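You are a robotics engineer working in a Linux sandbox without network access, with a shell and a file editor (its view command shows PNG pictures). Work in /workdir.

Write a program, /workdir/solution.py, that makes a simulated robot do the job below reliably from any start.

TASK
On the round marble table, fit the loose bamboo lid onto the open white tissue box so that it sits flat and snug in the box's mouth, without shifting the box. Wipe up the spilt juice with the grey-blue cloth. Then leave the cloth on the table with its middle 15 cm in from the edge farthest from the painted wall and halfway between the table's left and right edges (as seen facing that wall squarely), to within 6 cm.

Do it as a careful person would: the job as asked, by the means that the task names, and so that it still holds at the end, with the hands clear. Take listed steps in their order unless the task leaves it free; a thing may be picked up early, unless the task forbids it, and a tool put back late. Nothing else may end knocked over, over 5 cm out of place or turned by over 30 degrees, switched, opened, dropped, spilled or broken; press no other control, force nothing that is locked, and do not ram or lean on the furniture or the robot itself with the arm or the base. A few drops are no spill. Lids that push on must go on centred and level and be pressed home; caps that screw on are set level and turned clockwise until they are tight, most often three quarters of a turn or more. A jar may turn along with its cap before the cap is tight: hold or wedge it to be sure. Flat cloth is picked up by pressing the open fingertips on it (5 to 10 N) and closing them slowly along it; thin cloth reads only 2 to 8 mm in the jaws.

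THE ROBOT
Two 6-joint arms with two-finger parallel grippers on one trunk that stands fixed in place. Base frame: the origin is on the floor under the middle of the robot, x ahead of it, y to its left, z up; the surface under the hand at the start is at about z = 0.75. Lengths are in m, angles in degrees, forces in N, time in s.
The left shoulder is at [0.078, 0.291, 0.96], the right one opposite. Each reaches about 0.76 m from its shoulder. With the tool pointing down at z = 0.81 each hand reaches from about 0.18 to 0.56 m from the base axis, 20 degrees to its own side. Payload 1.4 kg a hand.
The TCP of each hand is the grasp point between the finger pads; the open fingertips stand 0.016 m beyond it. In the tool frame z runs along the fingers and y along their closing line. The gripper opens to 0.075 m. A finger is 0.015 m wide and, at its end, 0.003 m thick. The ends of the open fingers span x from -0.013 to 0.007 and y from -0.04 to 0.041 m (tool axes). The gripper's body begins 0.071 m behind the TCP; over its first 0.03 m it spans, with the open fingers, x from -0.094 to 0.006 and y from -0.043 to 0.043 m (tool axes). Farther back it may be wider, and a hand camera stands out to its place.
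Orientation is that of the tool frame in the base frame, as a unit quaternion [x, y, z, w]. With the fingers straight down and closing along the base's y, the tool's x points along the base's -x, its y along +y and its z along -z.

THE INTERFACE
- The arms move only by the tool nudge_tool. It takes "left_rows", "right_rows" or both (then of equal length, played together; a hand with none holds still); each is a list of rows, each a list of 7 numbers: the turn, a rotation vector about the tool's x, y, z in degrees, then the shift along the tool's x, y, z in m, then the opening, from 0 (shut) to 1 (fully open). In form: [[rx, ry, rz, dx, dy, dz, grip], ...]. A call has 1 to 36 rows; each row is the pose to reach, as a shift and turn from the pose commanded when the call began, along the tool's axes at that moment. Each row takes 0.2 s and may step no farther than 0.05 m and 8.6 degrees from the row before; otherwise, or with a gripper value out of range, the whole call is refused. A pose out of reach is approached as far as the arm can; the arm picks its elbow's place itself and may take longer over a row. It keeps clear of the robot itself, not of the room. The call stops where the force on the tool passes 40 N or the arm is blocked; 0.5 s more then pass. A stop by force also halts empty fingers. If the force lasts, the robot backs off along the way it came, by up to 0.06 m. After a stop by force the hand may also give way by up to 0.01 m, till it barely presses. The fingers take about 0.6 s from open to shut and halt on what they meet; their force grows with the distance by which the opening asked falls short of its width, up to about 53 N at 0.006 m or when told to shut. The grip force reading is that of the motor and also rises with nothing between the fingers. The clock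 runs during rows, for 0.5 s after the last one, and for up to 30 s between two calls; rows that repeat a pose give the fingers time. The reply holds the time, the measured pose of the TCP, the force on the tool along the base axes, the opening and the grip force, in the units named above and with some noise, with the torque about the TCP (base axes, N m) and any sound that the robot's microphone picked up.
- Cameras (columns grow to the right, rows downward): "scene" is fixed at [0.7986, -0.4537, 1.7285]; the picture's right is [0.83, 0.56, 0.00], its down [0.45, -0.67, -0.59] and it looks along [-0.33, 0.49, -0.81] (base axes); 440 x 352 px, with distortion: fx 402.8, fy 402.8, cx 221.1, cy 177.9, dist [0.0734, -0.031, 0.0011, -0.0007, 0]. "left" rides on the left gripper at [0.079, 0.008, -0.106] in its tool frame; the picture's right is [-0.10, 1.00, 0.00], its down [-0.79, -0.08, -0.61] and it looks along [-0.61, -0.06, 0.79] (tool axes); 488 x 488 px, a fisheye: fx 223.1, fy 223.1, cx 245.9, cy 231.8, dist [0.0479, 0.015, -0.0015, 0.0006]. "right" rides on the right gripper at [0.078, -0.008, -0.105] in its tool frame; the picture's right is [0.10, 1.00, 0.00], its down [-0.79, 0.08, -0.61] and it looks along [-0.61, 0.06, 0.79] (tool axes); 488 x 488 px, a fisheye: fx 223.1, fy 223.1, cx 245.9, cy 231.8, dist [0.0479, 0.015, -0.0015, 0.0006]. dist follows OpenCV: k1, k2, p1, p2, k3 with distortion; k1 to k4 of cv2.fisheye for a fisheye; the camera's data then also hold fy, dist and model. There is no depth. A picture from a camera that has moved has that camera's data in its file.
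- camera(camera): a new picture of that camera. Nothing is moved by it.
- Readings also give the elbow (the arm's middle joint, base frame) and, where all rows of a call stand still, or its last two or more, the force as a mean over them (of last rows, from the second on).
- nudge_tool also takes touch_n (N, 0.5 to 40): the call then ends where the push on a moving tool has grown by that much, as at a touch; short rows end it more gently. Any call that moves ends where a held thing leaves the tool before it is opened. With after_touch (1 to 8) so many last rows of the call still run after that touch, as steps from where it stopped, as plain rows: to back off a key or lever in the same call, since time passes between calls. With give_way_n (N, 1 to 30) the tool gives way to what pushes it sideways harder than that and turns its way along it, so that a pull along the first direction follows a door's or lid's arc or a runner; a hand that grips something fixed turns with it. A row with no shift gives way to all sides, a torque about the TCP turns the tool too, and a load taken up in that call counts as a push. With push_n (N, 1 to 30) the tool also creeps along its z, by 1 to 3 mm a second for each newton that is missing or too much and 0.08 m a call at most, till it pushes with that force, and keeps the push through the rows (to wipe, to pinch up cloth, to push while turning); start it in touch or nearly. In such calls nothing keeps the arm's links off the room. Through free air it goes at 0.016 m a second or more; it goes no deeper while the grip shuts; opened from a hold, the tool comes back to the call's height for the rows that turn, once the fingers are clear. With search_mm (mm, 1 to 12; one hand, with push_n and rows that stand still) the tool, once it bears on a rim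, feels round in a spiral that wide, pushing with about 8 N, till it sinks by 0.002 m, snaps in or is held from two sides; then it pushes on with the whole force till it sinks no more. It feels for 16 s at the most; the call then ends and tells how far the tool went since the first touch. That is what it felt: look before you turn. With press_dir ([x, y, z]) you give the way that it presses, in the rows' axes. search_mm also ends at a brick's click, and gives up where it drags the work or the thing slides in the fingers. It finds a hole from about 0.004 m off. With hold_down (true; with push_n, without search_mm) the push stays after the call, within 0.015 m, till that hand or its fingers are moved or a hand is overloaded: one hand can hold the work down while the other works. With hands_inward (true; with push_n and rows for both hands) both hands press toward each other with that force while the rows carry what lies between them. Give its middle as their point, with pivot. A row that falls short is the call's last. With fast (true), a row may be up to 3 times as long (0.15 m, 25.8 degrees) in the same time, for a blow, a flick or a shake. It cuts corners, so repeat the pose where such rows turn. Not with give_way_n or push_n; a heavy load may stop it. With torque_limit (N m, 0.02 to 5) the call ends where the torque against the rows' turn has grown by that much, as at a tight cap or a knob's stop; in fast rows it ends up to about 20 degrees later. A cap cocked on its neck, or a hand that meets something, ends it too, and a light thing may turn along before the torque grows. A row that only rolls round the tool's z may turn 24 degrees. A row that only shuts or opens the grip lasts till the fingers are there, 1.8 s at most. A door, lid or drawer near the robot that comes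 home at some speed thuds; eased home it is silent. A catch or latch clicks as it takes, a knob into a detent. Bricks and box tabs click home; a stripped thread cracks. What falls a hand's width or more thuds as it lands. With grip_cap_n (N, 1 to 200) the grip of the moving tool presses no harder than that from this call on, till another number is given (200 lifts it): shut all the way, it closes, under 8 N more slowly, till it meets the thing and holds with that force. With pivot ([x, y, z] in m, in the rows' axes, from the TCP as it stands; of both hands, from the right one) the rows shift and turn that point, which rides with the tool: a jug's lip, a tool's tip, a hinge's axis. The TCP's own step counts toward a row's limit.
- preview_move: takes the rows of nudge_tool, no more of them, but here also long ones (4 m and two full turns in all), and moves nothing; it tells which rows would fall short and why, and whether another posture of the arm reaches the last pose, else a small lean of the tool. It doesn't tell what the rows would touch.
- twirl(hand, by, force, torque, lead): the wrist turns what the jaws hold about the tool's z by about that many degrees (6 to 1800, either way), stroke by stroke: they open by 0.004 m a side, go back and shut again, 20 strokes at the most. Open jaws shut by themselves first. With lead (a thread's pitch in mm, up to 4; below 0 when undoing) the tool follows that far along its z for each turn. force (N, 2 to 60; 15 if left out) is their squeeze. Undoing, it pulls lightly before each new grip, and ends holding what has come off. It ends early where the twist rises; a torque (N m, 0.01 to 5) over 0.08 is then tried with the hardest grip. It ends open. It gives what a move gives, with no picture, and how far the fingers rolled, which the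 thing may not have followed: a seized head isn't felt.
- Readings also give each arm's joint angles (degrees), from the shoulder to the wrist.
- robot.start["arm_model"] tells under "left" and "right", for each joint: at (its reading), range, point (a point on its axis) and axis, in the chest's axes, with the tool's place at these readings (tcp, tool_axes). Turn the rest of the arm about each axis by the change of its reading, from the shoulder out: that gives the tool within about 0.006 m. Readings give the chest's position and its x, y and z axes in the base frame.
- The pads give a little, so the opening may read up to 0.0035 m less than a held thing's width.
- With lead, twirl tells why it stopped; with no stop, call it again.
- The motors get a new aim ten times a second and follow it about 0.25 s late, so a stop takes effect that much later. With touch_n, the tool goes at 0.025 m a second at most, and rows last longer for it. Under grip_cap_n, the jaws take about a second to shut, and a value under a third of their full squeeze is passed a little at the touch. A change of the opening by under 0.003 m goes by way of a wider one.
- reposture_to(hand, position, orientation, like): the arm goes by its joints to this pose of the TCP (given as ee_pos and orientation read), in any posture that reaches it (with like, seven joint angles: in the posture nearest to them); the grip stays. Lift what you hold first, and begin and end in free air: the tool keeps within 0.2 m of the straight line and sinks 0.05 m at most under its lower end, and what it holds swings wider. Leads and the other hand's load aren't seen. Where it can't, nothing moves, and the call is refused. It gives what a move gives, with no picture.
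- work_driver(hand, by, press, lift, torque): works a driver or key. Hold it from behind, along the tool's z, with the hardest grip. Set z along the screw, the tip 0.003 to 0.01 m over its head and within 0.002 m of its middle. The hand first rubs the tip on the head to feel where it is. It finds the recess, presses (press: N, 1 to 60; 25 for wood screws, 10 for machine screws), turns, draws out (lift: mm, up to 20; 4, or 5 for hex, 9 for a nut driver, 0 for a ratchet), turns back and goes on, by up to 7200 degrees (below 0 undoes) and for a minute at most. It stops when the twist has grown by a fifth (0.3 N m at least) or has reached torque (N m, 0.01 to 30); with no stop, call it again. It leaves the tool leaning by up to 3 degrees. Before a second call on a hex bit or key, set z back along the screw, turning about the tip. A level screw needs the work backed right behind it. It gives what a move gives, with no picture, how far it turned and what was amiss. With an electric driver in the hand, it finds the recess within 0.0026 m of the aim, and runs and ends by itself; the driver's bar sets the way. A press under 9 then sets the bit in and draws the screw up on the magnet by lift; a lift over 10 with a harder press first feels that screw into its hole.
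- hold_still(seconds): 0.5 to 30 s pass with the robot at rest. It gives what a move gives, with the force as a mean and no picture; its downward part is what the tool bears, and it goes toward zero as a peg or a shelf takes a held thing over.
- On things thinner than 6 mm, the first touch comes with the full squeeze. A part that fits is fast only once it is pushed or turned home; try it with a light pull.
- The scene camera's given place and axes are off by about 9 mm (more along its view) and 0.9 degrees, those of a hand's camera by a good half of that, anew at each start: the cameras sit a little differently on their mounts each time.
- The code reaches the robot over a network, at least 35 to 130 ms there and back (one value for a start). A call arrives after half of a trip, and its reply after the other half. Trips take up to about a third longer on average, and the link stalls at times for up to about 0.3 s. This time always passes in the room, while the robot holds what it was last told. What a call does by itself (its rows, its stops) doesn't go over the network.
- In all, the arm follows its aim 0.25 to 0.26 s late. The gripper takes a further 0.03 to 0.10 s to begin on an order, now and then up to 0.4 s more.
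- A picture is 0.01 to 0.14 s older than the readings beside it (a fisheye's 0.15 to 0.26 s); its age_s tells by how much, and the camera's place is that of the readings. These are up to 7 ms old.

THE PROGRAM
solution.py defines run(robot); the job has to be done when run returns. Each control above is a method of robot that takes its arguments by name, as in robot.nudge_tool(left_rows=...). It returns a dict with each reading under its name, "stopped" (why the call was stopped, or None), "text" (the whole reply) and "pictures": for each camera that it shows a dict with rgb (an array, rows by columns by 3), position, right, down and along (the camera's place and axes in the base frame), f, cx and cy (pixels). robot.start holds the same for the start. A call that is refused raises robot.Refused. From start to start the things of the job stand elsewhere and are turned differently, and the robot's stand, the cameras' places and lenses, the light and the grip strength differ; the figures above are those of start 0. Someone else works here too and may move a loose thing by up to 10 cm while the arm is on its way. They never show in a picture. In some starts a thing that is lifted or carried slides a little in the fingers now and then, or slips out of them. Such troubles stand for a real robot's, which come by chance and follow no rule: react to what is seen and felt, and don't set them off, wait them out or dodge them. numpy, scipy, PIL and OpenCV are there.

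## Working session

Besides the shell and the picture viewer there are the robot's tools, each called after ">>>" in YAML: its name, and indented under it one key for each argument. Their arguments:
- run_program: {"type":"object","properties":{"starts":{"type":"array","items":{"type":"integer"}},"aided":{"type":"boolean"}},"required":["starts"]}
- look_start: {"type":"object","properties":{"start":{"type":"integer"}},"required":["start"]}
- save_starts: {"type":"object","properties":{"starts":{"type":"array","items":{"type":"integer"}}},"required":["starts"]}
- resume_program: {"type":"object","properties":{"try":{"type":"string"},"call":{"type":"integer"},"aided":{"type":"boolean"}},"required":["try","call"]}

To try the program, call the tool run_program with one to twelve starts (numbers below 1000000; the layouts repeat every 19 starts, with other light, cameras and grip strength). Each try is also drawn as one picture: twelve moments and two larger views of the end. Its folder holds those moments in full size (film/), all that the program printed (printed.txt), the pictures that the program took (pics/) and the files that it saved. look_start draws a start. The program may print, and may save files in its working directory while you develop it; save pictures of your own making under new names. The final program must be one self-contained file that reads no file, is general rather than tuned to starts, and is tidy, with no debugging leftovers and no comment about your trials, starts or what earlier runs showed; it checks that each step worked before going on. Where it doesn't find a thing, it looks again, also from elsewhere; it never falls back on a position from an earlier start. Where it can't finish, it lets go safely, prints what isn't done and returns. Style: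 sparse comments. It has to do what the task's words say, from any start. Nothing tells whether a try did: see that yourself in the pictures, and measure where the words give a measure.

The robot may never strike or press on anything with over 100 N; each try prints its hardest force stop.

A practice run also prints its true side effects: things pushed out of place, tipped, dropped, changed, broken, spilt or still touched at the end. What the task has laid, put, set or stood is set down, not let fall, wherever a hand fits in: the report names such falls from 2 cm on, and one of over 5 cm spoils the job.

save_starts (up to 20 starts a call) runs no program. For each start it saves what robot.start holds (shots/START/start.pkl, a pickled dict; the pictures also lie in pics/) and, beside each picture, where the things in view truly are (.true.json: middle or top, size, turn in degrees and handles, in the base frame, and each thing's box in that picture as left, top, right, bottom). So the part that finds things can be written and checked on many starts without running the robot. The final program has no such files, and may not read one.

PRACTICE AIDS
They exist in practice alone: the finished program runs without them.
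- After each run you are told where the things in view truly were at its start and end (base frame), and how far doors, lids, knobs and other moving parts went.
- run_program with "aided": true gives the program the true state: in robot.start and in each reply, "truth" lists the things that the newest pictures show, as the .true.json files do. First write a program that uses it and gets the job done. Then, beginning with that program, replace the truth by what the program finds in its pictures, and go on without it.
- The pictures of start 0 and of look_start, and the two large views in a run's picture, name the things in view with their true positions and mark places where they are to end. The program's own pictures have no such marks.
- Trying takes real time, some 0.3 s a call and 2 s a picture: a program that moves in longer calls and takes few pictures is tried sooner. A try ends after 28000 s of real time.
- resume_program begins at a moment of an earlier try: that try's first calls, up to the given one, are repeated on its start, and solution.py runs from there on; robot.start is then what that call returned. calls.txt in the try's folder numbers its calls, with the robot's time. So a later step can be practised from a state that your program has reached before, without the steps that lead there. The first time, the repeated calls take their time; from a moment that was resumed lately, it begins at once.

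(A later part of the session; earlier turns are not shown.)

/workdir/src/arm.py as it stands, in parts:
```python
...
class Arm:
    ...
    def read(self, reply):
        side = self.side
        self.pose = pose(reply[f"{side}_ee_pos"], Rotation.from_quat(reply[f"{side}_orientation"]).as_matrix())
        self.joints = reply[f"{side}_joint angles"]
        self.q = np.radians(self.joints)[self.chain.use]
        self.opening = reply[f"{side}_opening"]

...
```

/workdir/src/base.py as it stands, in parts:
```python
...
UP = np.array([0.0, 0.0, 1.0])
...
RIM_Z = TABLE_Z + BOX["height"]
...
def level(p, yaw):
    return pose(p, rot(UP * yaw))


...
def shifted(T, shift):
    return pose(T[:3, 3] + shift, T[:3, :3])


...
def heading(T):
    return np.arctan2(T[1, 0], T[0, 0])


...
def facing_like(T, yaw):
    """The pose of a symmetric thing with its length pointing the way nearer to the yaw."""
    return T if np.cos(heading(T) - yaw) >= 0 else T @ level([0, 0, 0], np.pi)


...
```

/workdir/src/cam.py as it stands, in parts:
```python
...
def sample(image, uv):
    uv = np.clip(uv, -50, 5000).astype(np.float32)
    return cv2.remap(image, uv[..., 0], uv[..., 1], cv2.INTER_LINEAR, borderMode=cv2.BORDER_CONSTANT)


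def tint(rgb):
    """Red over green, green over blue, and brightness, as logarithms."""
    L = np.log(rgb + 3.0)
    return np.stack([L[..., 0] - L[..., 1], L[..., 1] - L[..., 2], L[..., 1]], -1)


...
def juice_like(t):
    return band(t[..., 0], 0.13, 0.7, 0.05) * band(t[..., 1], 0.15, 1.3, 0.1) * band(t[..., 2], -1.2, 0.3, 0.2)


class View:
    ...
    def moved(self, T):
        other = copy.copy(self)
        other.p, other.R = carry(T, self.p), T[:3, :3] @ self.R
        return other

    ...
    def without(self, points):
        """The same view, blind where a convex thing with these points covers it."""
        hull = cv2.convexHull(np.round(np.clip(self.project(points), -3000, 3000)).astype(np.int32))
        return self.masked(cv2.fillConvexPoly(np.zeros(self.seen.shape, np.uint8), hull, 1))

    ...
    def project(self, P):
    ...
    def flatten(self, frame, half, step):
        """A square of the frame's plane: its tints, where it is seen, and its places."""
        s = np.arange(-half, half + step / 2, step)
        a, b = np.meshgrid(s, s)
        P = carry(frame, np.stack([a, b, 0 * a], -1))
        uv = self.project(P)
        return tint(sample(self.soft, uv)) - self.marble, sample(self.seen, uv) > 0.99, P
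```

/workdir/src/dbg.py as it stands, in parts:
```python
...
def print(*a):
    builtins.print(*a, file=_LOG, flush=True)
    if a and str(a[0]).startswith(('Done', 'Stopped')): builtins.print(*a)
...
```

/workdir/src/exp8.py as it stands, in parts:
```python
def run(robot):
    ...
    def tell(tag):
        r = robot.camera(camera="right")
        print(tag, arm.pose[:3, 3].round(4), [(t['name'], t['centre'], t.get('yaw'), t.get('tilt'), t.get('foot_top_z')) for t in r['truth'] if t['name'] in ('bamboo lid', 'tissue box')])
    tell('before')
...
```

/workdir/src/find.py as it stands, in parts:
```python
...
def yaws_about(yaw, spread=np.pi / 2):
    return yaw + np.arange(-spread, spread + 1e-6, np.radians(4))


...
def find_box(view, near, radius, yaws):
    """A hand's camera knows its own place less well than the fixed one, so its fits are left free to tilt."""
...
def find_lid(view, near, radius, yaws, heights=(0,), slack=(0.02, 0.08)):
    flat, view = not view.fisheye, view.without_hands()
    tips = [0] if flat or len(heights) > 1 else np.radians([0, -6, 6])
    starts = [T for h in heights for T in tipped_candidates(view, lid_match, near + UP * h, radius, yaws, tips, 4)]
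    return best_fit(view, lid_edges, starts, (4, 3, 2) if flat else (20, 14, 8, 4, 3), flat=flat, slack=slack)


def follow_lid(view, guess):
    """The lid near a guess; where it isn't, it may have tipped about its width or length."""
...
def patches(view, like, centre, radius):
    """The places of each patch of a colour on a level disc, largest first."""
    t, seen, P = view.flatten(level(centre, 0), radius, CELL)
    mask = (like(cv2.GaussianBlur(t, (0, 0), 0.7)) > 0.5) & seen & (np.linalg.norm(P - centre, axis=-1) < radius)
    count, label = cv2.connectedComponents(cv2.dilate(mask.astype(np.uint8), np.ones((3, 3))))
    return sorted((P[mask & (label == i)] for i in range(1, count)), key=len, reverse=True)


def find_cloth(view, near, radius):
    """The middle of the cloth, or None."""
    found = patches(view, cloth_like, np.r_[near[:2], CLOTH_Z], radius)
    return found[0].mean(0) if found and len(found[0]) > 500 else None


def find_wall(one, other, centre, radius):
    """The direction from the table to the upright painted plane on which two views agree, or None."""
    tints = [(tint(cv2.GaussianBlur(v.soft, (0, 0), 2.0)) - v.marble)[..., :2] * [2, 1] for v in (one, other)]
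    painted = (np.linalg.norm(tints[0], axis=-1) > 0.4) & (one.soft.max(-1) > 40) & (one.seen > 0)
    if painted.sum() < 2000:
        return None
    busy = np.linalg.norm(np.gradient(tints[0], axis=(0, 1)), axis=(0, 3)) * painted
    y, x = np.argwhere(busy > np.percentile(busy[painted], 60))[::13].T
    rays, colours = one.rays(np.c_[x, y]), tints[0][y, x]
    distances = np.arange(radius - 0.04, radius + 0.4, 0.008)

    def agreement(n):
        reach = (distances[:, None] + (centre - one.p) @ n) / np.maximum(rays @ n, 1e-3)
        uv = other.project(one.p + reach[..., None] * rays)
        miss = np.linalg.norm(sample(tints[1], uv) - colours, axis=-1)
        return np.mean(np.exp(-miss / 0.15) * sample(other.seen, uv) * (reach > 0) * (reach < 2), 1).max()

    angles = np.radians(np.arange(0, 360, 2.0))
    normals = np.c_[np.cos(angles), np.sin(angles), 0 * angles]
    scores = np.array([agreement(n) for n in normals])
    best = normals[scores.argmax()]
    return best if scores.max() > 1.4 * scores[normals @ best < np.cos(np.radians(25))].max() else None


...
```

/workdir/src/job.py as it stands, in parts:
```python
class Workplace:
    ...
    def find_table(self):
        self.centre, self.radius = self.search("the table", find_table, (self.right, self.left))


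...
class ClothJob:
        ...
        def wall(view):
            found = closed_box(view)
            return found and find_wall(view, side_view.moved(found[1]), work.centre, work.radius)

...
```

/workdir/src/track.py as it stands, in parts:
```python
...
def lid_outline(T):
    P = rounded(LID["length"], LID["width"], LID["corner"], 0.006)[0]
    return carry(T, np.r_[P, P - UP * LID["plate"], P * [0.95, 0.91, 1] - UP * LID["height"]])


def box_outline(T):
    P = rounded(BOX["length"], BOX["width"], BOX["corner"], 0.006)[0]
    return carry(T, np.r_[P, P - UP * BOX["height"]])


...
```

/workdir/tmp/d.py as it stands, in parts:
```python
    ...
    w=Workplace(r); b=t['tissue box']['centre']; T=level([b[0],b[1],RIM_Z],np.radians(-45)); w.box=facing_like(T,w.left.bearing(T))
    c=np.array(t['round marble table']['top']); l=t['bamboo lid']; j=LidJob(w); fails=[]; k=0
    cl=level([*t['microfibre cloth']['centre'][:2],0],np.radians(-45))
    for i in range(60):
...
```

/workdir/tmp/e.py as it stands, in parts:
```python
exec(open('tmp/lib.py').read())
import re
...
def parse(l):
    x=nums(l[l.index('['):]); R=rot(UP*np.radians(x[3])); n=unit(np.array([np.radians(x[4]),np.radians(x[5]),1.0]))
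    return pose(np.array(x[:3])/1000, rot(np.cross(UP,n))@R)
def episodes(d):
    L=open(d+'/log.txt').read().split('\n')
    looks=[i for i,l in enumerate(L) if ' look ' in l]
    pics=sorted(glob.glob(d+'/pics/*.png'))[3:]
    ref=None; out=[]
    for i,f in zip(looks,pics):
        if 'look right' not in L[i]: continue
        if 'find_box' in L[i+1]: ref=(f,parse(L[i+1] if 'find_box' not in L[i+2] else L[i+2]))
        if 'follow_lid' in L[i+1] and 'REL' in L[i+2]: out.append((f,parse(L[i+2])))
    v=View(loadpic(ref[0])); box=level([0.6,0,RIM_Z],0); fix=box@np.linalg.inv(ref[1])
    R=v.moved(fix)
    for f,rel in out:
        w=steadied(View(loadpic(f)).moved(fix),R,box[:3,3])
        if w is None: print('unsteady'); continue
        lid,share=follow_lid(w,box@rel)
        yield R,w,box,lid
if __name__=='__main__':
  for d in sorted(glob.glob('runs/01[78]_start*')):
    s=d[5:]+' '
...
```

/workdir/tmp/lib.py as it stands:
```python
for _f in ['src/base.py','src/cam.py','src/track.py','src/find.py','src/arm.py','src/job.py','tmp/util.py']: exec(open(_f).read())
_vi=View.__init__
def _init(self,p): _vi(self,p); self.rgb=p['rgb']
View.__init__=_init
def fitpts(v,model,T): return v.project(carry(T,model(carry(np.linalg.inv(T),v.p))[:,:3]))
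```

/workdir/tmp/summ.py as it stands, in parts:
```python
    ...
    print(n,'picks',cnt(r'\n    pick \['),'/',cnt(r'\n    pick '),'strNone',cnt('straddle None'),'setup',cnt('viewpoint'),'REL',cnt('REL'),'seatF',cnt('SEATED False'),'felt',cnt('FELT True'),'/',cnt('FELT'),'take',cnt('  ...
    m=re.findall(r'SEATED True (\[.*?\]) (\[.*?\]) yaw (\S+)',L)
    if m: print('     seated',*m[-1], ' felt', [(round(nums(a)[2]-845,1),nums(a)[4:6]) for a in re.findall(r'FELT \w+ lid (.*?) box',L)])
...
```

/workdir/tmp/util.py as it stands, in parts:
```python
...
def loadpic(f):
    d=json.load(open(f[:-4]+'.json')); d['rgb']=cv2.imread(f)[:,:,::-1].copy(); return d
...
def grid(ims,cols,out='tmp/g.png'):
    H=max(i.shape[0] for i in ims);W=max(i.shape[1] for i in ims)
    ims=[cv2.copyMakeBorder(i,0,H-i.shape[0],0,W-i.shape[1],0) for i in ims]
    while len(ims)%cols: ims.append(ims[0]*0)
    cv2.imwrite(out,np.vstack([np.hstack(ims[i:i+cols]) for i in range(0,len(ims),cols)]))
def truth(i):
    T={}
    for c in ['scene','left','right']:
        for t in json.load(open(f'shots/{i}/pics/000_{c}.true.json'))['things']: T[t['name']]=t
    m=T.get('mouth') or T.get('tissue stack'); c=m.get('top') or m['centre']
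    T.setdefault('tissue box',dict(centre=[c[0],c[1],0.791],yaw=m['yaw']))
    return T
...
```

```bash
cd /workdir; cat > tmp/f.py <<'EOF'
exec(open('tmp/lib.py').read())
cv2.setNumThreads(1)
for n in map(int,sys.argv[1:]):
    t=truth(n%19); v=View(loadpic(f'shots/{n}/pics/000_scene.png')); c=np.array(t['round marble table']['top'])
    ft=find_table(v)
    if ft is None: print(n,'NO TABLE'); continue
    ce,r=ft; e=(ce-c)[:2]
    B,bs=find_box(v,np.r_[ce[:2],RIM_Z],r-.04,yaws_about(0))
    near=np.r_[ce[:2],.763]
    L,ls=find_lid(v.without(box_outline(B)) if bs>.5 else v,near,r,yaws_about(0))
    cl=find_cloth(v,ce,r+.03)
    sp=[p for p in patches(v.without(lid_outline(L)).without(box_outline(B)),juice_like,ce,r-.015)]
    mm=lambda x:str((np.array(x)*1000).round().astype(int))
    print(n,n%19,'tab',mm(e),'%.3f'%r,'| box %.2f'%bs,mm(B[:2,3]-t['tissue box']['centre'][:2]-e),'| lid %.2f'%ls,mm(L[:2,3]-t['bamboo lid']['centre'][:2]-e),'| cloth',None if cl is None else mm(cl[:2]-t['microfibre cloth']['centre'][:2]-e),'| spill',[len(p) for p in sp[:3]],mm(sp[0].mean(0)[:2]-ce[:2]-[-.136,-.25]) if sp else None,'| marble',v.marble.round(2),flush=True)
EOF
export OMP_NUM_THREADS=1 OPENBLAS_NUM_THREADS=1; (timeout 560 python tmp/f.py $(seq 300 329) > tmp/f1.txt &  timeout 560 python tmp/f.py $(seq 330 359) > tmp/f2.txt; wait); cat tmp/f1.txt tmp/f2.txt
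```

```text
300 15 tab [ -7 -12] 0.394 | box 0.77 [0 2] | lid 0.91 [5 0] | cloth [11  2] | spill [635, 5] [1 5] | marble [0.24 0.54 4.65]
301 16 tab [ 14 -13] 0.395 | box 0.81 [-4  5] | lid 0.92 [0 0] | cloth [11 -2] | spill [660] [0 2] | marble [0.22 0.56 4.7 ]
302 17 tab [14 -3] 0.388 | box 0.72 [-6  1] | lid 0.92 [ 3 -5] | cloth [15 -1] | spill [600, 3] [4 6] | marble [0.21 0.55 4.69]
303 18 tab [  1 -28] 0.401 | box 0.76 [1 4] | lid 0.94 [1 2] | cloth [10 -1] | spill [662] [ 0 -1] | marble [0.2  0.55 4.74]
304 0 tab [-39  22] 0.412 | box 0.69 [1 5] | lid 0.85 [ 1 11] | cloth [7 0] | spill [711, 5, 4] [-3 -4] | marble [0.22 0.57 4.82]
305 1 tab [-1 20] 0.410 | box 0.70 [-1  9] | lid 0.89 [-4  8] | cloth [  6 -11] | spill [722] [  0 -12] | marble [0.21 0.54 4.6 ]
306 2 tab [-7 -3] 0.397 | box 0.87 [ 6 -2] | lid 0.63 [-11  19] | cloth [12 -1] | spill [693] [2 2] | marble [0.24 0.6  4.43]
307 3 tab [-7 12] 0.399 | box 0.82 [-1 -3] | lid 0.98 [-3 -1] | cloth [11 -9] | spill [676, 1, 1] [ 6 -6] | marble [0.25 0.56 4.63]
308 4 tab [-3 23] 0.402 | box 0.68 [-1 -4] | lid 0.92 [0 1] | cloth [  6 -10] | spill [674] [ 0 -7] | marble [0.23 0.54 4.68]
309 5 tab [-35   5] 0.407 | box 0.77 [4 4] | lid 0.85 [-3  7] | cloth [ 9 -4] | spill [704, 11, 3] [ 1 -4] | marble [0.21 0.55 4.81]
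310 6 tab [ -5 -15] 0.401 | box 0.77 [4 2] | lid 0.95 [1 2] | cloth [10 -4] | spill [681] [ 4 -2] | marble [0.26 0.61 4.55]
311 7 tab [-10  -9] 0.400 | box 0.79 [0 2] | lid 0.94 [-2  3] | cloth [ 9 -5] | spill [674] [ 3 -1] | marble [0.21 0.56 4.69]
312 8 tab [-10 -19] 0.397 | box 0.73 [0 3] | lid 0.89 [ 1 -1] | cloth [13 -7] | spill [668] [ 5 -1] | marble [0.23 0.56 4.71]
313 9 tab [ 0 15] 0.403 | box 0.59 [0 4] | lid 0.92 [-2  3] | cloth [  7 -12] | spill [693] [ 1 -4] | marble [0.2  0.53 4.64]
314 10 tab [-33   9] 0.404 | box 0.81 [ 9 -1] | lid 0.74 [-1 11] | cloth [8 0] | spill [709, 3] [ 1 -2] | marble [0.22 0.58 4.68]
315 11 tab [  8 -20] 0.387 | box 0.70 [-3  2] | lid 0.83 [ 9 -7] | cloth [15 -1] | spill [659, 38] [1 9] | marble [0.28 0.62 4.53]
316 12 tab [  6 -23] 0.388 | box 0.64 [0 5] | lid 0.77 [ 6 -9] | cloth [20 -1] | spill [599] [4 7] | marble [0.21 0.57 4.73]
317 13 tab [-56   2] 0.418 | box 0.63 [7 9] | lid 0.73 [-9 16] | cloth [0 3] | spill [711, 4, 1] [-2 -8] | marble [0.19 0.53 4.76]
318 14 tab [12  6] 0.402 | box 0.75 [-4  1] | lid 0.82 [-4  3] | cloth [  7 -11] | spill [674] [ 2 -7] | marble [0.17 0.57 4.49]
319 15 tab [-5  8] 0.401 | box 0.79 [ 2 -2] | lid 0.91 [2 5] | cloth [9 0] | spill [674, 3] [ 0 -2] | marble [0.21 0.58 4.68]
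320 16 tab [-32  27] 0.409 | box 0.71 [2 2] | lid 0.89 [-6  8] | cloth [ 9 -7] | spill [683] [ 6 -8] | marble [0.2  0.56 4.64]
321 17 tab [-14   5] 0.398 | box 0.77 [0 0] | lid 0.96 [0 2] | cloth [11 -7] | spill [658] [ 5 -2] | marble [0.21 0.55 4.71]
322 18 tab [-12 -23] 0.398 | box 0.78 [1 2] | lid 0.92 [-2  0] | cloth [10 -5] | spill [678] [ 6 -2] | marble [0.22 0.58 4.7 ]
323 0 tab [-10 -24] 0.398 | box 0.86 [1 4] | lid 0.92 [-2  0] | cloth [11 -5] | spill [685] [ 5 -1] | marble [0.22 0.55 4.63]
324 1 tab [15 -1] 0.403 | box 0.80 [-5  3] | lid 0.92 [-6  3] | cloth [ 10 -12] | spill [675] [ 1 -8] | marble [0.18 0.51 4.77]
325 2 tab [10 -6] 0.401 | box 0.76 [-3  2] | lid 0.87 [-4  2] | cloth [ 9 -4] | spill [670, 9, 2] [ 1 -4] | marble [0.21 0.56 4.62]
326 3 tab [  0 -31] 0.391 | box 0.71 [-2  3] | lid 0.92 [ 4 -4] | cloth [14 -2] | spill [647] [3 4] | marble [0.21 0.59 4.59]
327 4 tab [-16  13] 0.400 | box 0.81 [ 2 -1] | lid 0.79 [0 1] | cloth [10 -8] | spill [698] [ 4 -4] | marble [0.23 0.62 4.45]
328 5 tab [18  6] 0.394 | box 0.73 [-4 -1] | lid 0.92 [-2 -1] | cloth [15 -6] | spill [634] [ 5 -1] | marble [0.2  0.54 4.63]
329 6 tab [-28  32] 0.407 | box 0.74 [2 0] | lid 0.94 [0 4] | cloth [12 -7] | spill [684] [ 5 -9] | marble [0.19 0.56 4.62]
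330 7 tab [-2 -7] 0.400 | box 0.78 [-2  3] | lid 0.97 [-3  2] | cloth [ 8 -1] | spill [644] [ 2 -1] | marble [0.2  0.6  4.67]
331 8 tab [ -2 -17] 0.398 | box 0.74 [1 3] | lid 0.88 [4 3] | cloth [11 -2] | spill [680] [0 3] | marble [0.22 0.58 4.52]
332 9 tab [  4 -12] 0.401 | box 0.75 [0 2] | lid 0.85 [-2  3] | cloth [12 -1] | spill [640, 9] [ 0 -1] | marble [0.24 0.65 4.77]
333 10 tab [-5 -6] 0.399 | box 0.79 [4 3] | lid 0.81 [3 3] | cloth [11  1] | spill [650] [0 3] | marble [0.14 0.51 4.75]
334 11 tab [ -8 -15] 0.397 | box 0.86 [3 2] | lid 0.90 [4 0] | cloth [10  1] | spill [678] [1 2] | marble [0.23 0.57 4.69]
335 12 tab [18 15] 0.400 | box 0.78 [0 1] | lid 0.85 [3 5] | cloth [ 9 -3] | spill [672] [-1 -1] | marble [0.22 0.56 4.72]
336 13 tab [-15   4] 0.401 | box 0.79 [3 2] | lid 0.85 [-2  3] | cloth [ 8 -1] | spill [672, 1] [ 0 -1] | marble [0.24 0.56 4.58]
337 14 tab [13  5] 0.396 | box 0.84 [-3  1] | lid 0.92 [-3 -3] | cloth [11 -2] | spill [552, 9, 1] [4 4] | marble [0.19 0.6  4.77]
338 15 tab [-24 -23] 0.399 | box 0.78 [-1  4] | lid 0.89 [-7 -1] | cloth [10 -8] | spill [667, 12] [ 7 -2] | marble [0.19 0.58 4.72]
339 16 tab [-17  24] 0.407 | box 0.74 [0 4] | lid 0.86 [-4  6] | cloth [ 8 -6] | spill [705] [  5 -10] | marble [0.23 0.56 4.71]
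340 17 tab [-17  -2] 0.399 | box 0.82 [3 1] | lid 0.97 [2 2] | cloth [10 -1] | spill [660] [2 1] | marble [0.22 0.59 4.64]
341 18 tab [23 15] 0.395 | box 0.80 [-6 -1] | lid 0.92 [-2  0] | cloth [13 -6] | spill [636, 41] [4 0] | marble [0.21 0.58 4.67]
342 0 tab [-13 -42] 0.388 | box 0.57 [-4  4] | lid 0.82 [ 4 -5] | cloth [15 -4] | spill [648] [ 6 12] | marble [0.22 0.52 4.56]
343 1 tab [ 8 -6] 0.398 | box 0.78 [1 1] | lid 0.93 [3 1] | cloth [13 -6] | spill [668] [2 1] | marble [0.23 0.53 4.65]
344 2 tab [-1 13] 0.404 | box 0.74 [2 1] | lid 0.87 [-5  5] | cloth [ 7 -4] | spill [678] [ 2 -5] | marble [0.2  0.58 4.67]
345 3 tab [-46  40] 0.418 | box 0.62 [4 4] | lid 0.83 [-5 18] | cloth [ 1 -5] | spill [725, 3, 1] [  2 -13] | marble [0.23 0.57 4.81]
346 4 tab [ -1 -21] 0.395 | box 0.70 [1 2] | lid 0.84 [4 1] | cloth [12 -1] | spill [645] [-2  8] | marble [0.2  0.54 4.74]
347 5 tab [ 27 -35] 0.392 | box 0.77 [-7  6] | lid 0.83 [ 0 -3] | cloth [14 -3] | spill [647, 2] [0 3] | marble [0.25 0.6  4.63]
348 6 tab [16 -9] 0.389 | box 0.73 [-5 -1] | lid 0.88 [ 2 -5] | cloth [20 -7] | spill [633] [7 2] | marble [0.19 0.56 4.71]
349 7 tab [-8 -3] 0.403 | box 0.80 [1 0] | lid 0.97 [-5  3] | cloth [ 9 -6] | spill [675, 21] [ 6 -6] | marble [0.25 0.56 4.64]
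350 8 tab [-4 -7] 0.399 | box 0.82 [0 3] | lid 0.95 [3 1] | cloth [13  2] | spill [637, 17] [-2  1] | marble [0.22 0.56 4.78]
351 9 tab [ 7 10] 0.402 | box 0.62 [0 1] | lid 0.89 [-1  4] | cloth [  9 -10] | spill [687] [-1 -3] | marble [0.19 0.57 4.59]
352 10 tab [18  9] 0.392 | box 0.76 [-5  0] | lid 0.88 [ 5 -4] | cloth [11 -5] | spill [646] [-1  2] | marble [0.21 0.56 4.69]
353 11 tab [-30  12] 0.402 | box 0.83 [ 4 -1] | lid 0.86 [-3  2] | cloth [ 9 -2] | spill [628, 12, 1] [ 7 -1] | marble [0.21 0.53 4.74]
354 12 tab [-37 -14] 0.403 | box 0.82 [4 3] | lid 0.86 [-1  3] | cloth [11 -2] | spill [692] [1 0] | marble [0.21 0.54 4.63]
355 13 tab [-11  16] 0.402 | box 0.81 [0 0] | lid 0.88 [-4  2] | cloth [ 8 -5] | spill [677] [ 2 -4] | marble [0.25 0.59 4.67]
356 14 tab [-29  16] 0.406 | box 0.79 [-4  4] | lid 0.91 [-9  6] | cloth [ 6 -5] | spill [709, 56, 34] [ 5 -7] | marble [0.29 0.57 4.76]
357 15 tab [-11 -10] 0.395 | box 0.83 [2 2] | lid 0.91 [ 3 -1] | cloth [13 -4] | spill [682] [3 3] | marble [0.25 0.56 4.72]
358 16 tab [ 15 -17] 0.392 | box 0.72 [-2  1] | lid 0.95 [ 4 -1] | cloth [13 -3] | spill [659] [1 6] | marble [0.21 0.57 4.7 ]
359 17 tab [-10 -26] 0.397 | box 0.73 [-4  4] | lid 0.93 [-1 -2] | cloth [12 -8] | spill [639, 12] [ 3 -1] | marble [0.24 0.6  4.7 ]
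```

```bash
cd /workdir; cat > tmp/g.py <<'EOF'
exec(open('tmp/lib.py').read())
ims=[]
for n in [*range(19),*range(300,360)]:
    t=truth(n%19); v=View(loadpic(f'shots/{n}/pics/000_scene.png')); ce,r=find_table(v)
    m=ce+[-.136,-.25,0]
    P=patches(v,juice_like,m,.125)
    half=np.linalg.norm(P[0]-P[0].mean(0),axis=1).max()
    o=[(len(p),((p.mean(0)-m)[:2]*1000).round()) for p in P if np.linalg.norm(p.mean(0)-m)>.02 and np.linalg.norm(p-ce,axis=1).max()<r-.015]
    if o:
        print(n,round(half,3),o)
        f=level(m,0); tt,seen,Q=v.flatten(f,.14,.001); a=sample(v.soft,v.project(Q))[:,:,::-1]; a=np.uint8(np.clip(a/np.median(a,(0,1))*190,0,255)); ims.append(a.copy())
        a[juice_like(tt)>.5]=(0,0,255); ims.append(a)
if ims: grid(ims[:24],6)
EOF
python tmp/g.py
```

```text
(no output)
```

```bash
cd /workdir; cat > tmp/h.py <<'EOF'
import re
exec(open('tmp/e.py').read().split("def episodes")[0])
src=open('src/find.py').read().replace("    return best if scores.max() > 1.4 *","    global INFO; INFO=(np.degrees(angles[scores.argmax()]),scores.max(),scores.max()/scores[normals @ best < np.cos(np.radians(25))].max(),painted.sum())\n    return best if scores.max() > 1.4 *")
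exec(src)
for d in sorted(glob.glob('runs/01[78]_start*')+glob.glob('runs/021_start*')):
    L=open(d+'/log.txt').read().split('\n')
    looks=[i for i,l in enumerate(L) if ' look ' in l]
    pics=sorted(glob.glob(d+'/pics/*.png'))[3:]
    side=None
    for i,f in zip(looks,pics):
        if 'look right' in L[i] and 'find_box' in L[i+1]: ref=parse(L[i+1] if 'find_box' not in L[i+2] else L[i+2])
        if 'look right' in L[i] and 'SEATED True' in L[i+2]: side=f
        if any('find_wall' in x for x in L[i+1:i+3]) and 'find_lid' in L[i+1]: sc=f; T=parse(L[i+1]); break
    if side is None: continue
    w=View(loadpic(side)); lid,share=follow_lid(w,shifted(ref,UP*.008))
    v=View(loadpic(sc)); ce,r=find_table(v)
    find_wall(v,w.moved(np.linalg.inv(lid)).moved(facing_like(find_lid(v,T[:3,3],.15,yaws_about(heading(T),.3))[0],heading(lid))),ce,r)
    print(d,round(share,2),np.round(INFO,2),flush=True)
EOF
timeout 570 python tmp/h.py
```

```text
runs/017_start0 0.97 [   46.       0.13     2.27 50281.  ]
runs/017_start1 0.97 [   46.       0.1      2.57 59557.  ]
runs/017_start10 0.97 [   46.       0.11     2.05 56533.  ]
runs/017_start12 0.97 [   44.       0.11     2.33 53817.  ]
runs/017_start13 0.95 [   44.       0.09     2.09 52871.  ]
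runs/017_start2 0.96 [   46.       0.11     2.08 71271.  ]
runs/017_start3 0.98 [   44.       0.1      1.73 48469.  ]
runs/017_start4 0.98 [   44.       0.11     1.62 38764.  ]
runs/017_start5 0.97 [   44.       0.12     2.34 47122.  ]
runs/017_start7 0.97 [   44.       0.13     1.85 42426.  ]
runs/017_start8 0.97 [   46.       0.13     2.46 44208.  ]
runs/017_start9 0.98 [   46.       0.07     2.18 76523.  ]
runs/018_start100 0.96 [   44.       0.13     2.45 44441.  ]
runs/018_start101 0.97 [   46.       0.12     2.64 73248.  ]
runs/018_start102 0.98 [   46.       0.1      2.78 54572.  ]
runs/018_start103 0.97 [   44.       0.16     2.34 47395.  ]
runs/018_start104 0.94 [   46.       0.17     3.14 51973.  ]
runs/018_start105 0.97 [   46.       0.06     1.53 76013.  ]
runs/018_start106 0.96 [   44.       0.08     1.86 55824.  ]
runs/018_start14 0.97 [   44.       0.12     2.41 45728.  ]
runs/018_start15 0.97 [   44.       0.1      2.11 57790.  ]
runs/018_start16 0.97 [   44.       0.12     1.79 37146.  ]
runs/018_start17 0.97 [   46.       0.12     3.29 78882.  ]
runs/018_start18 0.98 [   48.       0.08     1.87 49508.  ]
runs/021_start10 0.98 [   44.       0.09     1.74 56647.  ]
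runs/021_start12 0.97 [   44.       0.12     2.58 53793.  ]
runs/021_start17 0.97 [   46.       0.12     3.43 79047.  ]
runs/021_start3 0.98 [   44.       0.1      1.75 48458.  ]
runs/021_start4 0.98 [   44.       0.11     1.73 38693.  ]
runs/021_start5 0.96 [   44.       0.13     2.58 47030.  ]
runs/021_start7 0.97 [   44.       0.13     1.82 42242.  ]
runs/021_start8 0.97 [   46.       0.13     2.78 44187.  ]
runs/021_start9 0.97 [   46.       0.08     1.78 76566.  ]
```

```bash
cd /workdir; cat > tmp/h2.py <<'EOF'
import re
exec(open('tmp/e.py').read().split("def episodes")[0])
out=[]
for d in sorted(glob.glob('runs/01[678]_start*')):
    L=open(d+'/log.txt').read().split('\n')
    looks=[i for i,l in enumerate(L) if ' look ' in l]
    pics=sorted(glob.glob(d+'/pics/*.png'))[3:]
    side=None
    for i,f in zip(looks,pics):
        if 'look right' in L[i] and 'find_box' in L[i+1]: ref=parse(L[i+1] if 'find_box' not in L[i+2] else L[i+2])
        if 'look right' in L[i] and 'SEATED True' in L[i+2]: side=f
        if any('find_wall' in x for x in L[i+1:i+3]) and 'find_lid' in L[i+1]: sc=f; T=parse(L[i+1]); break
    if side is None: continue
    w=View(loadpic(side)); lid,share=follow_lid(w,shifted(ref,UP*.008))
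    v=View(loadpic(sc)); ce,r=find_table(v)
    out.append((d,sc,side,facing_like(find_lid(v,T[:3,3],.15,yaws_about(heading(T),.3))[0],heading(lid))@np.linalg.inv(lid),ce,r))
pickle.dump(out,open('tmp/wall.pkl','wb'))
EOF
python tmp/h2.py
cat > tmp/h3.py <<'EOF'
exec(open('tmp/lib.py').read())
def scores(one,other,centre,radius,mode):
    tints = [(tint(cv2.GaussianBlur(v.soft, (0, 0), 2.0)) - v.marble)[..., :2] * [2, 1] for v in (one, other)]
    painted = (np.linalg.norm(tints[0], axis=-1) > 0.4) & (one.soft.max(-1) > 40) & (one.seen > 0)
    if mode==0:
        busy = np.linalg.norm(np.gradient(tints[0], axis=(0, 1)), axis=(0, 3)) * painted
        y, x = np.argwhere(busy > np.percentile(busy[painted], 60))[::13].T
        F=tints
    else:
        s1,s2={1:(2,12),2:(3,16),3:(1.5,8),4:(3,10)}[mode]
        def feat(v):
            t=(tint(cv2.GaussianBlur(v.soft,(0,0),s1))[...,:2]*[2,1]).astype(np.float32)
            d=t-cv2.GaussianBlur(t,(0,0),s2)
            return d/(np.linalg.norm(d,axis=-1,keepdims=True)+0.15)*v.seen[...,None]
        F=[feat(v) for v in (one,other)]
        y,x=np.argwhere(painted)[::25].T
    rays, colours = one.rays(np.c_[x, y]), F[0][y, x]
    distances = np.arange(radius - 0.04, radius + 0.4, 0.008)
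    def agreement(n):
        reach = (distances[:, None] + (centre - one.p) @ n) / np.maximum(rays @ n, 1e-3)
        uv = other.project(one.p + reach[..., None] * rays)
        ok=(reach > 0) * (reach < 2)
        if mode==0:
            miss = np.linalg.norm(sample(F[1], uv) - colours, axis=-1)
            return np.mean(np.exp(-miss / 0.15) * sample(other.seen, uv) * ok, 1).max()
        return np.mean(np.sum(sample(F[1],uv)*colours,-1)*ok,1).max()
    angles = np.radians(np.arange(0, 360, 2.0))
    normals = np.c_[np.cos(angles), np.sin(angles), 0 * angles]
    s = np.array([agreement(n) for n in normals]); best=normals[s.argmax()]
    return '%3.0f %.3f %.2f'%(np.degrees(angles[s.argmax()]),s.max(),s.max()/s[normals @ best < np.cos(np.radians(25))].max())
for d,sc,side,T,ce,r in pickle.load(open('tmp/wall.pkl','rb'))[int(sys.argv[1])::2]:
    v=View(loadpic(sc)); w=View(loadpic(side))
    print(d[5:].ljust(13),' | '.join(scores(v,w.moved(T),ce,r,m) for m in (0,1,2,3,4)),' || wrong',scores(v,w.moved(level([0,0,0],1.5)@T),ce,r,1),flush=True)
EOF
export OMP_NUM_THREADS=1 OPENBLAS_NUM_THREADS=1; (timeout 450 python tmp/h3.py 0 > tmp/f1.txt &  timeout 450 python tmp/h3.py 1 > tmp/f2.txt; wait); sort tmp/f1.txt tmp/f2.txt
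```

```text
Traceback (most recent call last):
  File "/workdir/tmp/h2.py", line 5, in <module>
    L=open(d+'/log.txt').read().split('\n')
      ~~~~^^^^^^^^^^^^^^
FileNotFoundError: [Errno 2] No such file or directory: 'runs/016_start11/log.txt'
Traceback (most recent call last):
  File "/workdir/tmp/h3.py", line 31, in <module>
    for d,sc,side,T,ce,r in pickle.load(open('tmp/wall.pkl','rb'))[int(sys.argv[1])::2]:
                                        ~~~~^^^^^^^^^^^^^^^^^^^^^
FileNotFoundError: [Errno 2] No such file or directory: 'tmp/wall.pkl'
Traceback (most recent call last):
  File "/workdir/tmp/h3.py", line 31, in <module>
    for d,sc,side,T,ce,r in pickle.load(open('tmp/wall.pkl','rb'))[int(sys.argv[1])::2]:
                                        ~~~~^^^^^^^^^^^^^^^^^^^^^
FileNotFoundError: [Errno 2] No such file or directory: 'tmp/wall.pkl'
```

```bash
cd /workdir; sed -i 's/01\[678\]/01[78]/' tmp/h2.py; python tmp/h2.py; export OMP_NUM_THREADS=1 OPENBLAS_NUM_THREADS=1; (timeout 450 python tmp/h3.py 0 > tmp/f1.txt &  timeout 450 python tmp/h3.py 1 > tmp/f2.txt; wait); sort tmp/f1.txt tmp/f2.txt
```

```text
017_start0     46 0.128 2.27 |  44 0.194 3.03 |  44 0.219 2.71 |  44 0.146 3.61 |  44 0.164 3.04  || wrong  98 0.010 3.42
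017_start1     46 0.095 2.57 |  46 0.075 2.45 |  46 0.081 2.41 |  46 0.060 2.94 |  46 0.061 2.34  || wrong 174 0.005 2.18
017_start10    46 0.109 2.05 |  44 0.086 2.08 |  44 0.092 2.06 |  44 0.065 2.10 |  44 0.071 2.17  || wrong 158 0.003 1.52
017_start12    44 0.112 2.33 |  44 0.110 2.22 |  44 0.122 2.06 |  44 0.083 2.73 |  44 0.093 2.35  || wrong 140 0.001 1.04
017_start13    44 0.088 2.09 |  44 0.080 2.22 |  44 0.089 2.34 |  44 0.060 2.34 |  44 0.066 2.16  || wrong 150 0.012 2.94
017_start2     46 0.109 2.08 |  46 0.070 2.89 |  46 0.073 2.68 |  46 0.055 3.05 |  46 0.057 2.81  || wrong 152 0.003 1.21
017_start3     44 0.101 1.73 |  44 0.109 2.27 |  44 0.122 2.43 |  44 0.080 2.27 |  44 0.094 2.30  || wrong 156 0.014 1.20
017_start4     44 0.111 1.62 |  46 0.143 1.58 |  46 0.152 1.28 |  46 0.118 2.05 |  46 0.124 1.73  || wrong 168 0.010 1.12
017_start5     44 0.123 2.34 |  44 0.188 2.77 |  44 0.205 2.43 |  44 0.146 3.73 |  44 0.164 2.96  || wrong 100 0.015 4.11
017_start7     44 0.133 1.85 |  44 0.144 2.45 |  44 0.155 2.26 |  44 0.113 2.92 |  44 0.123 2.49  || wrong 160 0.008 1.43
017_start8     46 0.130 2.46 |  44 0.213 2.11 |  44 0.238 1.81 |  44 0.165 2.97 |  44 0.181 2.17  || wrong  98 0.013 3.57
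017_start9     46 0.073 2.18 |  44 0.055 2.06 |  44 0.058 1.87 |  44 0.041 2.58 |  44 0.045 2.23  || wrong 194 0.002 1.36
018_start100   44 0.133 2.45 |  46 0.183 1.94 |  44 0.193 1.77 |  46 0.151 2.39 |  46 0.158 1.98  || wrong 152 0.006 1.52
018_start101   46 0.123 2.64 |  46 0.082 3.79 |  46 0.085 3.95 |  46 0.067 3.59 |  46 0.067 3.38  || wrong 162 0.002 1.56
018_start102   46 0.098 2.78 |  46 0.108 1.72 |  46 0.115 1.55 |  46 0.090 2.26 |  46 0.089 1.78  || wrong  98 0.003 1.65
018_start103   44 0.159 2.34 |  44 0.183 2.52 |  44 0.203 2.42 |  44 0.139 3.04 |  44 0.154 2.85  || wrong 100 0.008 1.72
018_start104   46 0.168 3.14 |  46 0.200 2.59 |  46 0.223 2.19 |  46 0.156 3.58 |  46 0.167 2.48  || wrong 100 0.013 3.69
018_start105   46 0.057 1.53 |  44 0.025 1.61 |  44 0.033 1.73 |  46 0.018 1.68 |  44 0.022 1.66  || wrong 100 0.004 1.08
018_start106   44 0.082 1.86 |  44 0.051 2.57 |  44 0.056 3.03 |  44 0.038 2.13 |  44 0.042 2.34  || wrong 176 0.003 1.00
018_start14    44 0.121 2.41 |  44 0.100 2.67 |  44 0.104 2.60 |  44 0.081 3.14 |  44 0.079 2.58  || wrong 150 0.014 2.13
018_start15    44 0.098 2.11 |  44 0.100 2.65 |  44 0.109 2.90 |  44 0.076 2.81 |  44 0.084 2.69  || wrong 150 0.009 1.35
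018_start16    44 0.125 1.79 |  44 0.149 2.36 |  46 0.168 2.32 |  44 0.114 2.38 |  46 0.125 2.46  || wrong 160 0.009 1.99
018_start17    46 0.116 3.29 |  44 0.035 1.78 |  48 0.053 2.00 |  46 0.025 1.83 |  44 0.029 1.87  || wrong   0 0.000 nan
018_start18    48 0.083 1.87 |  46 0.114 1.50 |  46 0.141 1.50 |  46 0.079 1.47 |  46 0.098 1.55  || wrong  80 0.005 2.54/workdir/tmp/h3.py:30: RuntimeWarning: invalid value encountered in scalar divide
  return '%3.0f %.3f %.2f'%(np.degrees(angles[s.argmax()]),s.max(),s.max()/s[normals @ best < np.cos(np.radians(25))].max())
```

```bash
cd /workdir; cat > tmp/h4.py <<'EOF'
exec(open('tmp/lib.py').read())
angles = np.radians(np.arange(0, 360, 2.0))
normals = np.c_[np.cos(angles), np.sin(angles), 0 * angles]
def scores(one,other,centre,radius):
    tints = [(tint(cv2.GaussianBlur(v.soft, (0, 0), 2.0)) - v.marble)[..., :2] * [2, 1] for v in (one, other)]
    painted = (np.linalg.norm(tints[0], axis=-1) > 0.4) & (one.soft.max(-1) > 40) & (one.seen > 0)
    def feat(t,v):
        d=t-cv2.GaussianBlur(t,(0,0),8)
        return np.float32(np.concatenate([t,d/(np.linalg.norm(d,axis=-1,keepdims=True)+0.15)*v.seen[...,None]],-1))
    F=[feat(t,v) for t,v in zip(tints,(one,other))]
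    busy = np.linalg.norm(np.gradient(tints[0], axis=(0, 1)), axis=(0, 3)) * painted
    y, x = np.argwhere(busy > np.percentile(busy[painted], 60))[::13].T
    rays, colours = one.rays(np.c_[x, y]), F[0][y, x]
    distances = np.arange(radius - 0.04, radius + 0.4, 0.008)
    def agreement(n):
        reach = (distances[:, None] + (centre - one.p) @ n) / np.maximum(rays @ n, 1e-3)
        uv = other.project(one.p + reach[..., None] * rays)
        ok=(reach > 0) * (reach < 2); G=sample(F[1],uv)
        a=np.exp(-np.linalg.norm(G[...,:2] - colours[:,:2], axis=-1) / 0.15) * sample(other.seen, uv) * ok
        b=np.sum(G[...,2:]*colours[:,2:],-1)*ok
        return a.mean(1).max(),(a.mean(1)*b.mean(1)).max(),(a*b).mean(1).max()
    S = np.array([agreement(n) for n in normals])
    return ' | '.join('%3.0f %.4f %.2f'%(np.degrees(angles[s.argmax()]),s.max(),s.max()/s[normals @ normals[s.argmax()] < np.cos(np.radians(25))].max()) for s in S.T)
for d,sc,side,T,ce,r in pickle.load(open('tmp/wall.pkl','rb'))[int(sys.argv[1])::2]:
    v=View(loadpic(sc)); w=View(loadpic(side))
    print(d[5:].ljust(13),scores(v,w.moved(T),ce,r),' || wrong',scores(v,w.moved(shifted(T,UP*.15)),ce,r),flush=True)
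EOF
export OMP_NUM_THREADS=1 OPENBLAS_NUM_THREADS=1; (timeout 450 python tmp/h4.py 0 > tmp/f1.txt &  timeout 450 python tmp/h4.py 1 > tmp/f2.txt; wait); sort tmp/f1.txt tmp/f2.txt
```

```text
017_start0     46 0.1281 2.27 |  46 0.0241 14.83 |  46 0.0508 3.07  || wrong  46 0.0455 1.31 |  46 0.0020 1.47 |  46 0.0145 1.33
017_start1     46 0.0951 2.57 |  46 0.0104 14.76 |  46 0.0299 2.89  || wrong  44 0.0256 1.16 |  44 0.0005 1.38 |  44 0.0054 1.18
017_start10    46 0.1085 2.05 |  46 0.0120 12.33 |  46 0.0310 2.68  || wrong 278 0.0411 1.01 |  42 0.0011 1.73 |  72 0.0092 1.03
017_start12    44 0.1125 2.33 |  44 0.0159 9.14 |  44 0.0384 2.75  || wrong  46 0.0415 1.13 |  46 0.0015 1.75 |  46 0.0118 1.11
017_start13    44 0.0878 2.09 |  44 0.0102 10.53 |  44 0.0293 2.41  || wrong 322 0.0354 1.11 | 358 0.0008 1.25 |  44 0.0073 1.19
017_start2     46 0.1087 2.08 |  46 0.0118 14.07 |  46 0.0313 2.25  || wrong 330 0.0496 1.03 |  46 0.0006 1.67 |  46 0.0088 1.43
017_start3     44 0.1012 1.73 |  44 0.0147 9.79 |  44 0.0403 2.37  || wrong  68 0.0397 1.10 |  76 0.0013 1.08 |  44 0.0116 1.03
017_start4     44 0.1109 1.62 |  44 0.0189 7.52 |  44 0.0416 2.06  || wrong  78 0.0377 1.04 |  86 0.0015 1.17 |  84 0.0137 1.26
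017_start5     44 0.1235 2.34 |  44 0.0227 21.55 |  46 0.0477 3.19  || wrong  54 0.0369 1.18 |  50 0.0012 1.18 |  50 0.0110 1.16
017_start7     44 0.1333 1.85 |  44 0.0229 13.43 |  44 0.0509 2.69  || wrong  46 0.0419 1.16 | 106 0.0012 1.25 |  44 0.0114 1.12
017_start8     46 0.1297 2.46 |  46 0.0231 8.59 |  46 0.0550 2.82  || wrong  52 0.0368 1.07 |  68 0.0015 1.17 | 108 0.0115 1.00
017_start9     46 0.0726 2.18 |  44 0.0058 15.61 |  44 0.0145 2.54  || wrong  40 0.0420 1.30 |  44 0.0008 4.58 |  44 0.0062 1.69
018_start100   44 0.1331 2.45 |  44 0.0238 11.28 |  44 0.0549 2.84  || wrong 100 0.0257 1.11 |  90 0.0004 1.08 | 100 0.0074 1.08
018_start101   46 0.1225 2.64 |  46 0.0153 21.84 |  46 0.0359 3.49  || wrong  44 0.0493 1.02 |  48 0.0008 1.97 | 338 0.0089 1.01
018_start102   46 0.0978 2.78 |  46 0.0117 10.51 |  46 0.0367 3.33  || wrong  78 0.0301 1.04 |  62 0.0006 1.19 | 108 0.0090 1.04
018_start103   44 0.1595 2.34 |  44 0.0327 11.69 |  44 0.0666 3.28  || wrong  46 0.0509 1.13 |  46 0.0021 2.05 |  46 0.0168 1.12
018_start104   46 0.1676 3.14 |  46 0.0357 20.49 |  46 0.0744 3.78  || wrong  50 0.0449 1.19 |  50 0.0014 1.41 |  64 0.0138 1.21
018_start105   46 0.0566 1.53 |  46 0.0023 6.20 |  46 0.0113 1.33  || wrong 328 0.0533 1.00 |  42 0.0006 1.02 |  46 0.0073 1.27
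018_start106   44 0.0816 1.86 |  44 0.0061 8.42 |  46 0.0164 1.88  || wrong 346 0.0813 2.17 | 334 0.0004 1.02 |  44 0.0038 1.45
018_start14    44 0.1211 2.41 |  44 0.0176 13.70 |  44 0.0406 3.02  || wrong 342 0.0385 1.03 |  42 0.0011 2.10 |  42 0.0091 1.48
018_start15    44 0.0979 2.11 |  44 0.0118 10.36 |  46 0.0303 2.42  || wrong 290 0.0383 1.12 |  44 0.0008 1.28 |  44 0.0082 1.37
018_start16    44 0.1245 1.79 |  44 0.0186 7.77 |  44 0.0415 2.56  || wrong  44 0.0470 1.28 |  52 0.0016 1.80 |  58 0.0109 1.38
018_start17    46 0.1163 3.29 |  46 0.0042 8.45 |  46 0.0198 2.13  || wrong  48 0.0669 1.82 |  50 0.0006 2.17 | 116 0.0059 1.03
018_start18    48 0.0834 1.87 |  48 0.0060 3.16 |  48 0.0276 1.74  || wrong  58 0.0339 1.13 |  22 0.0004 5.36 |  72 0.0087 1.29
```

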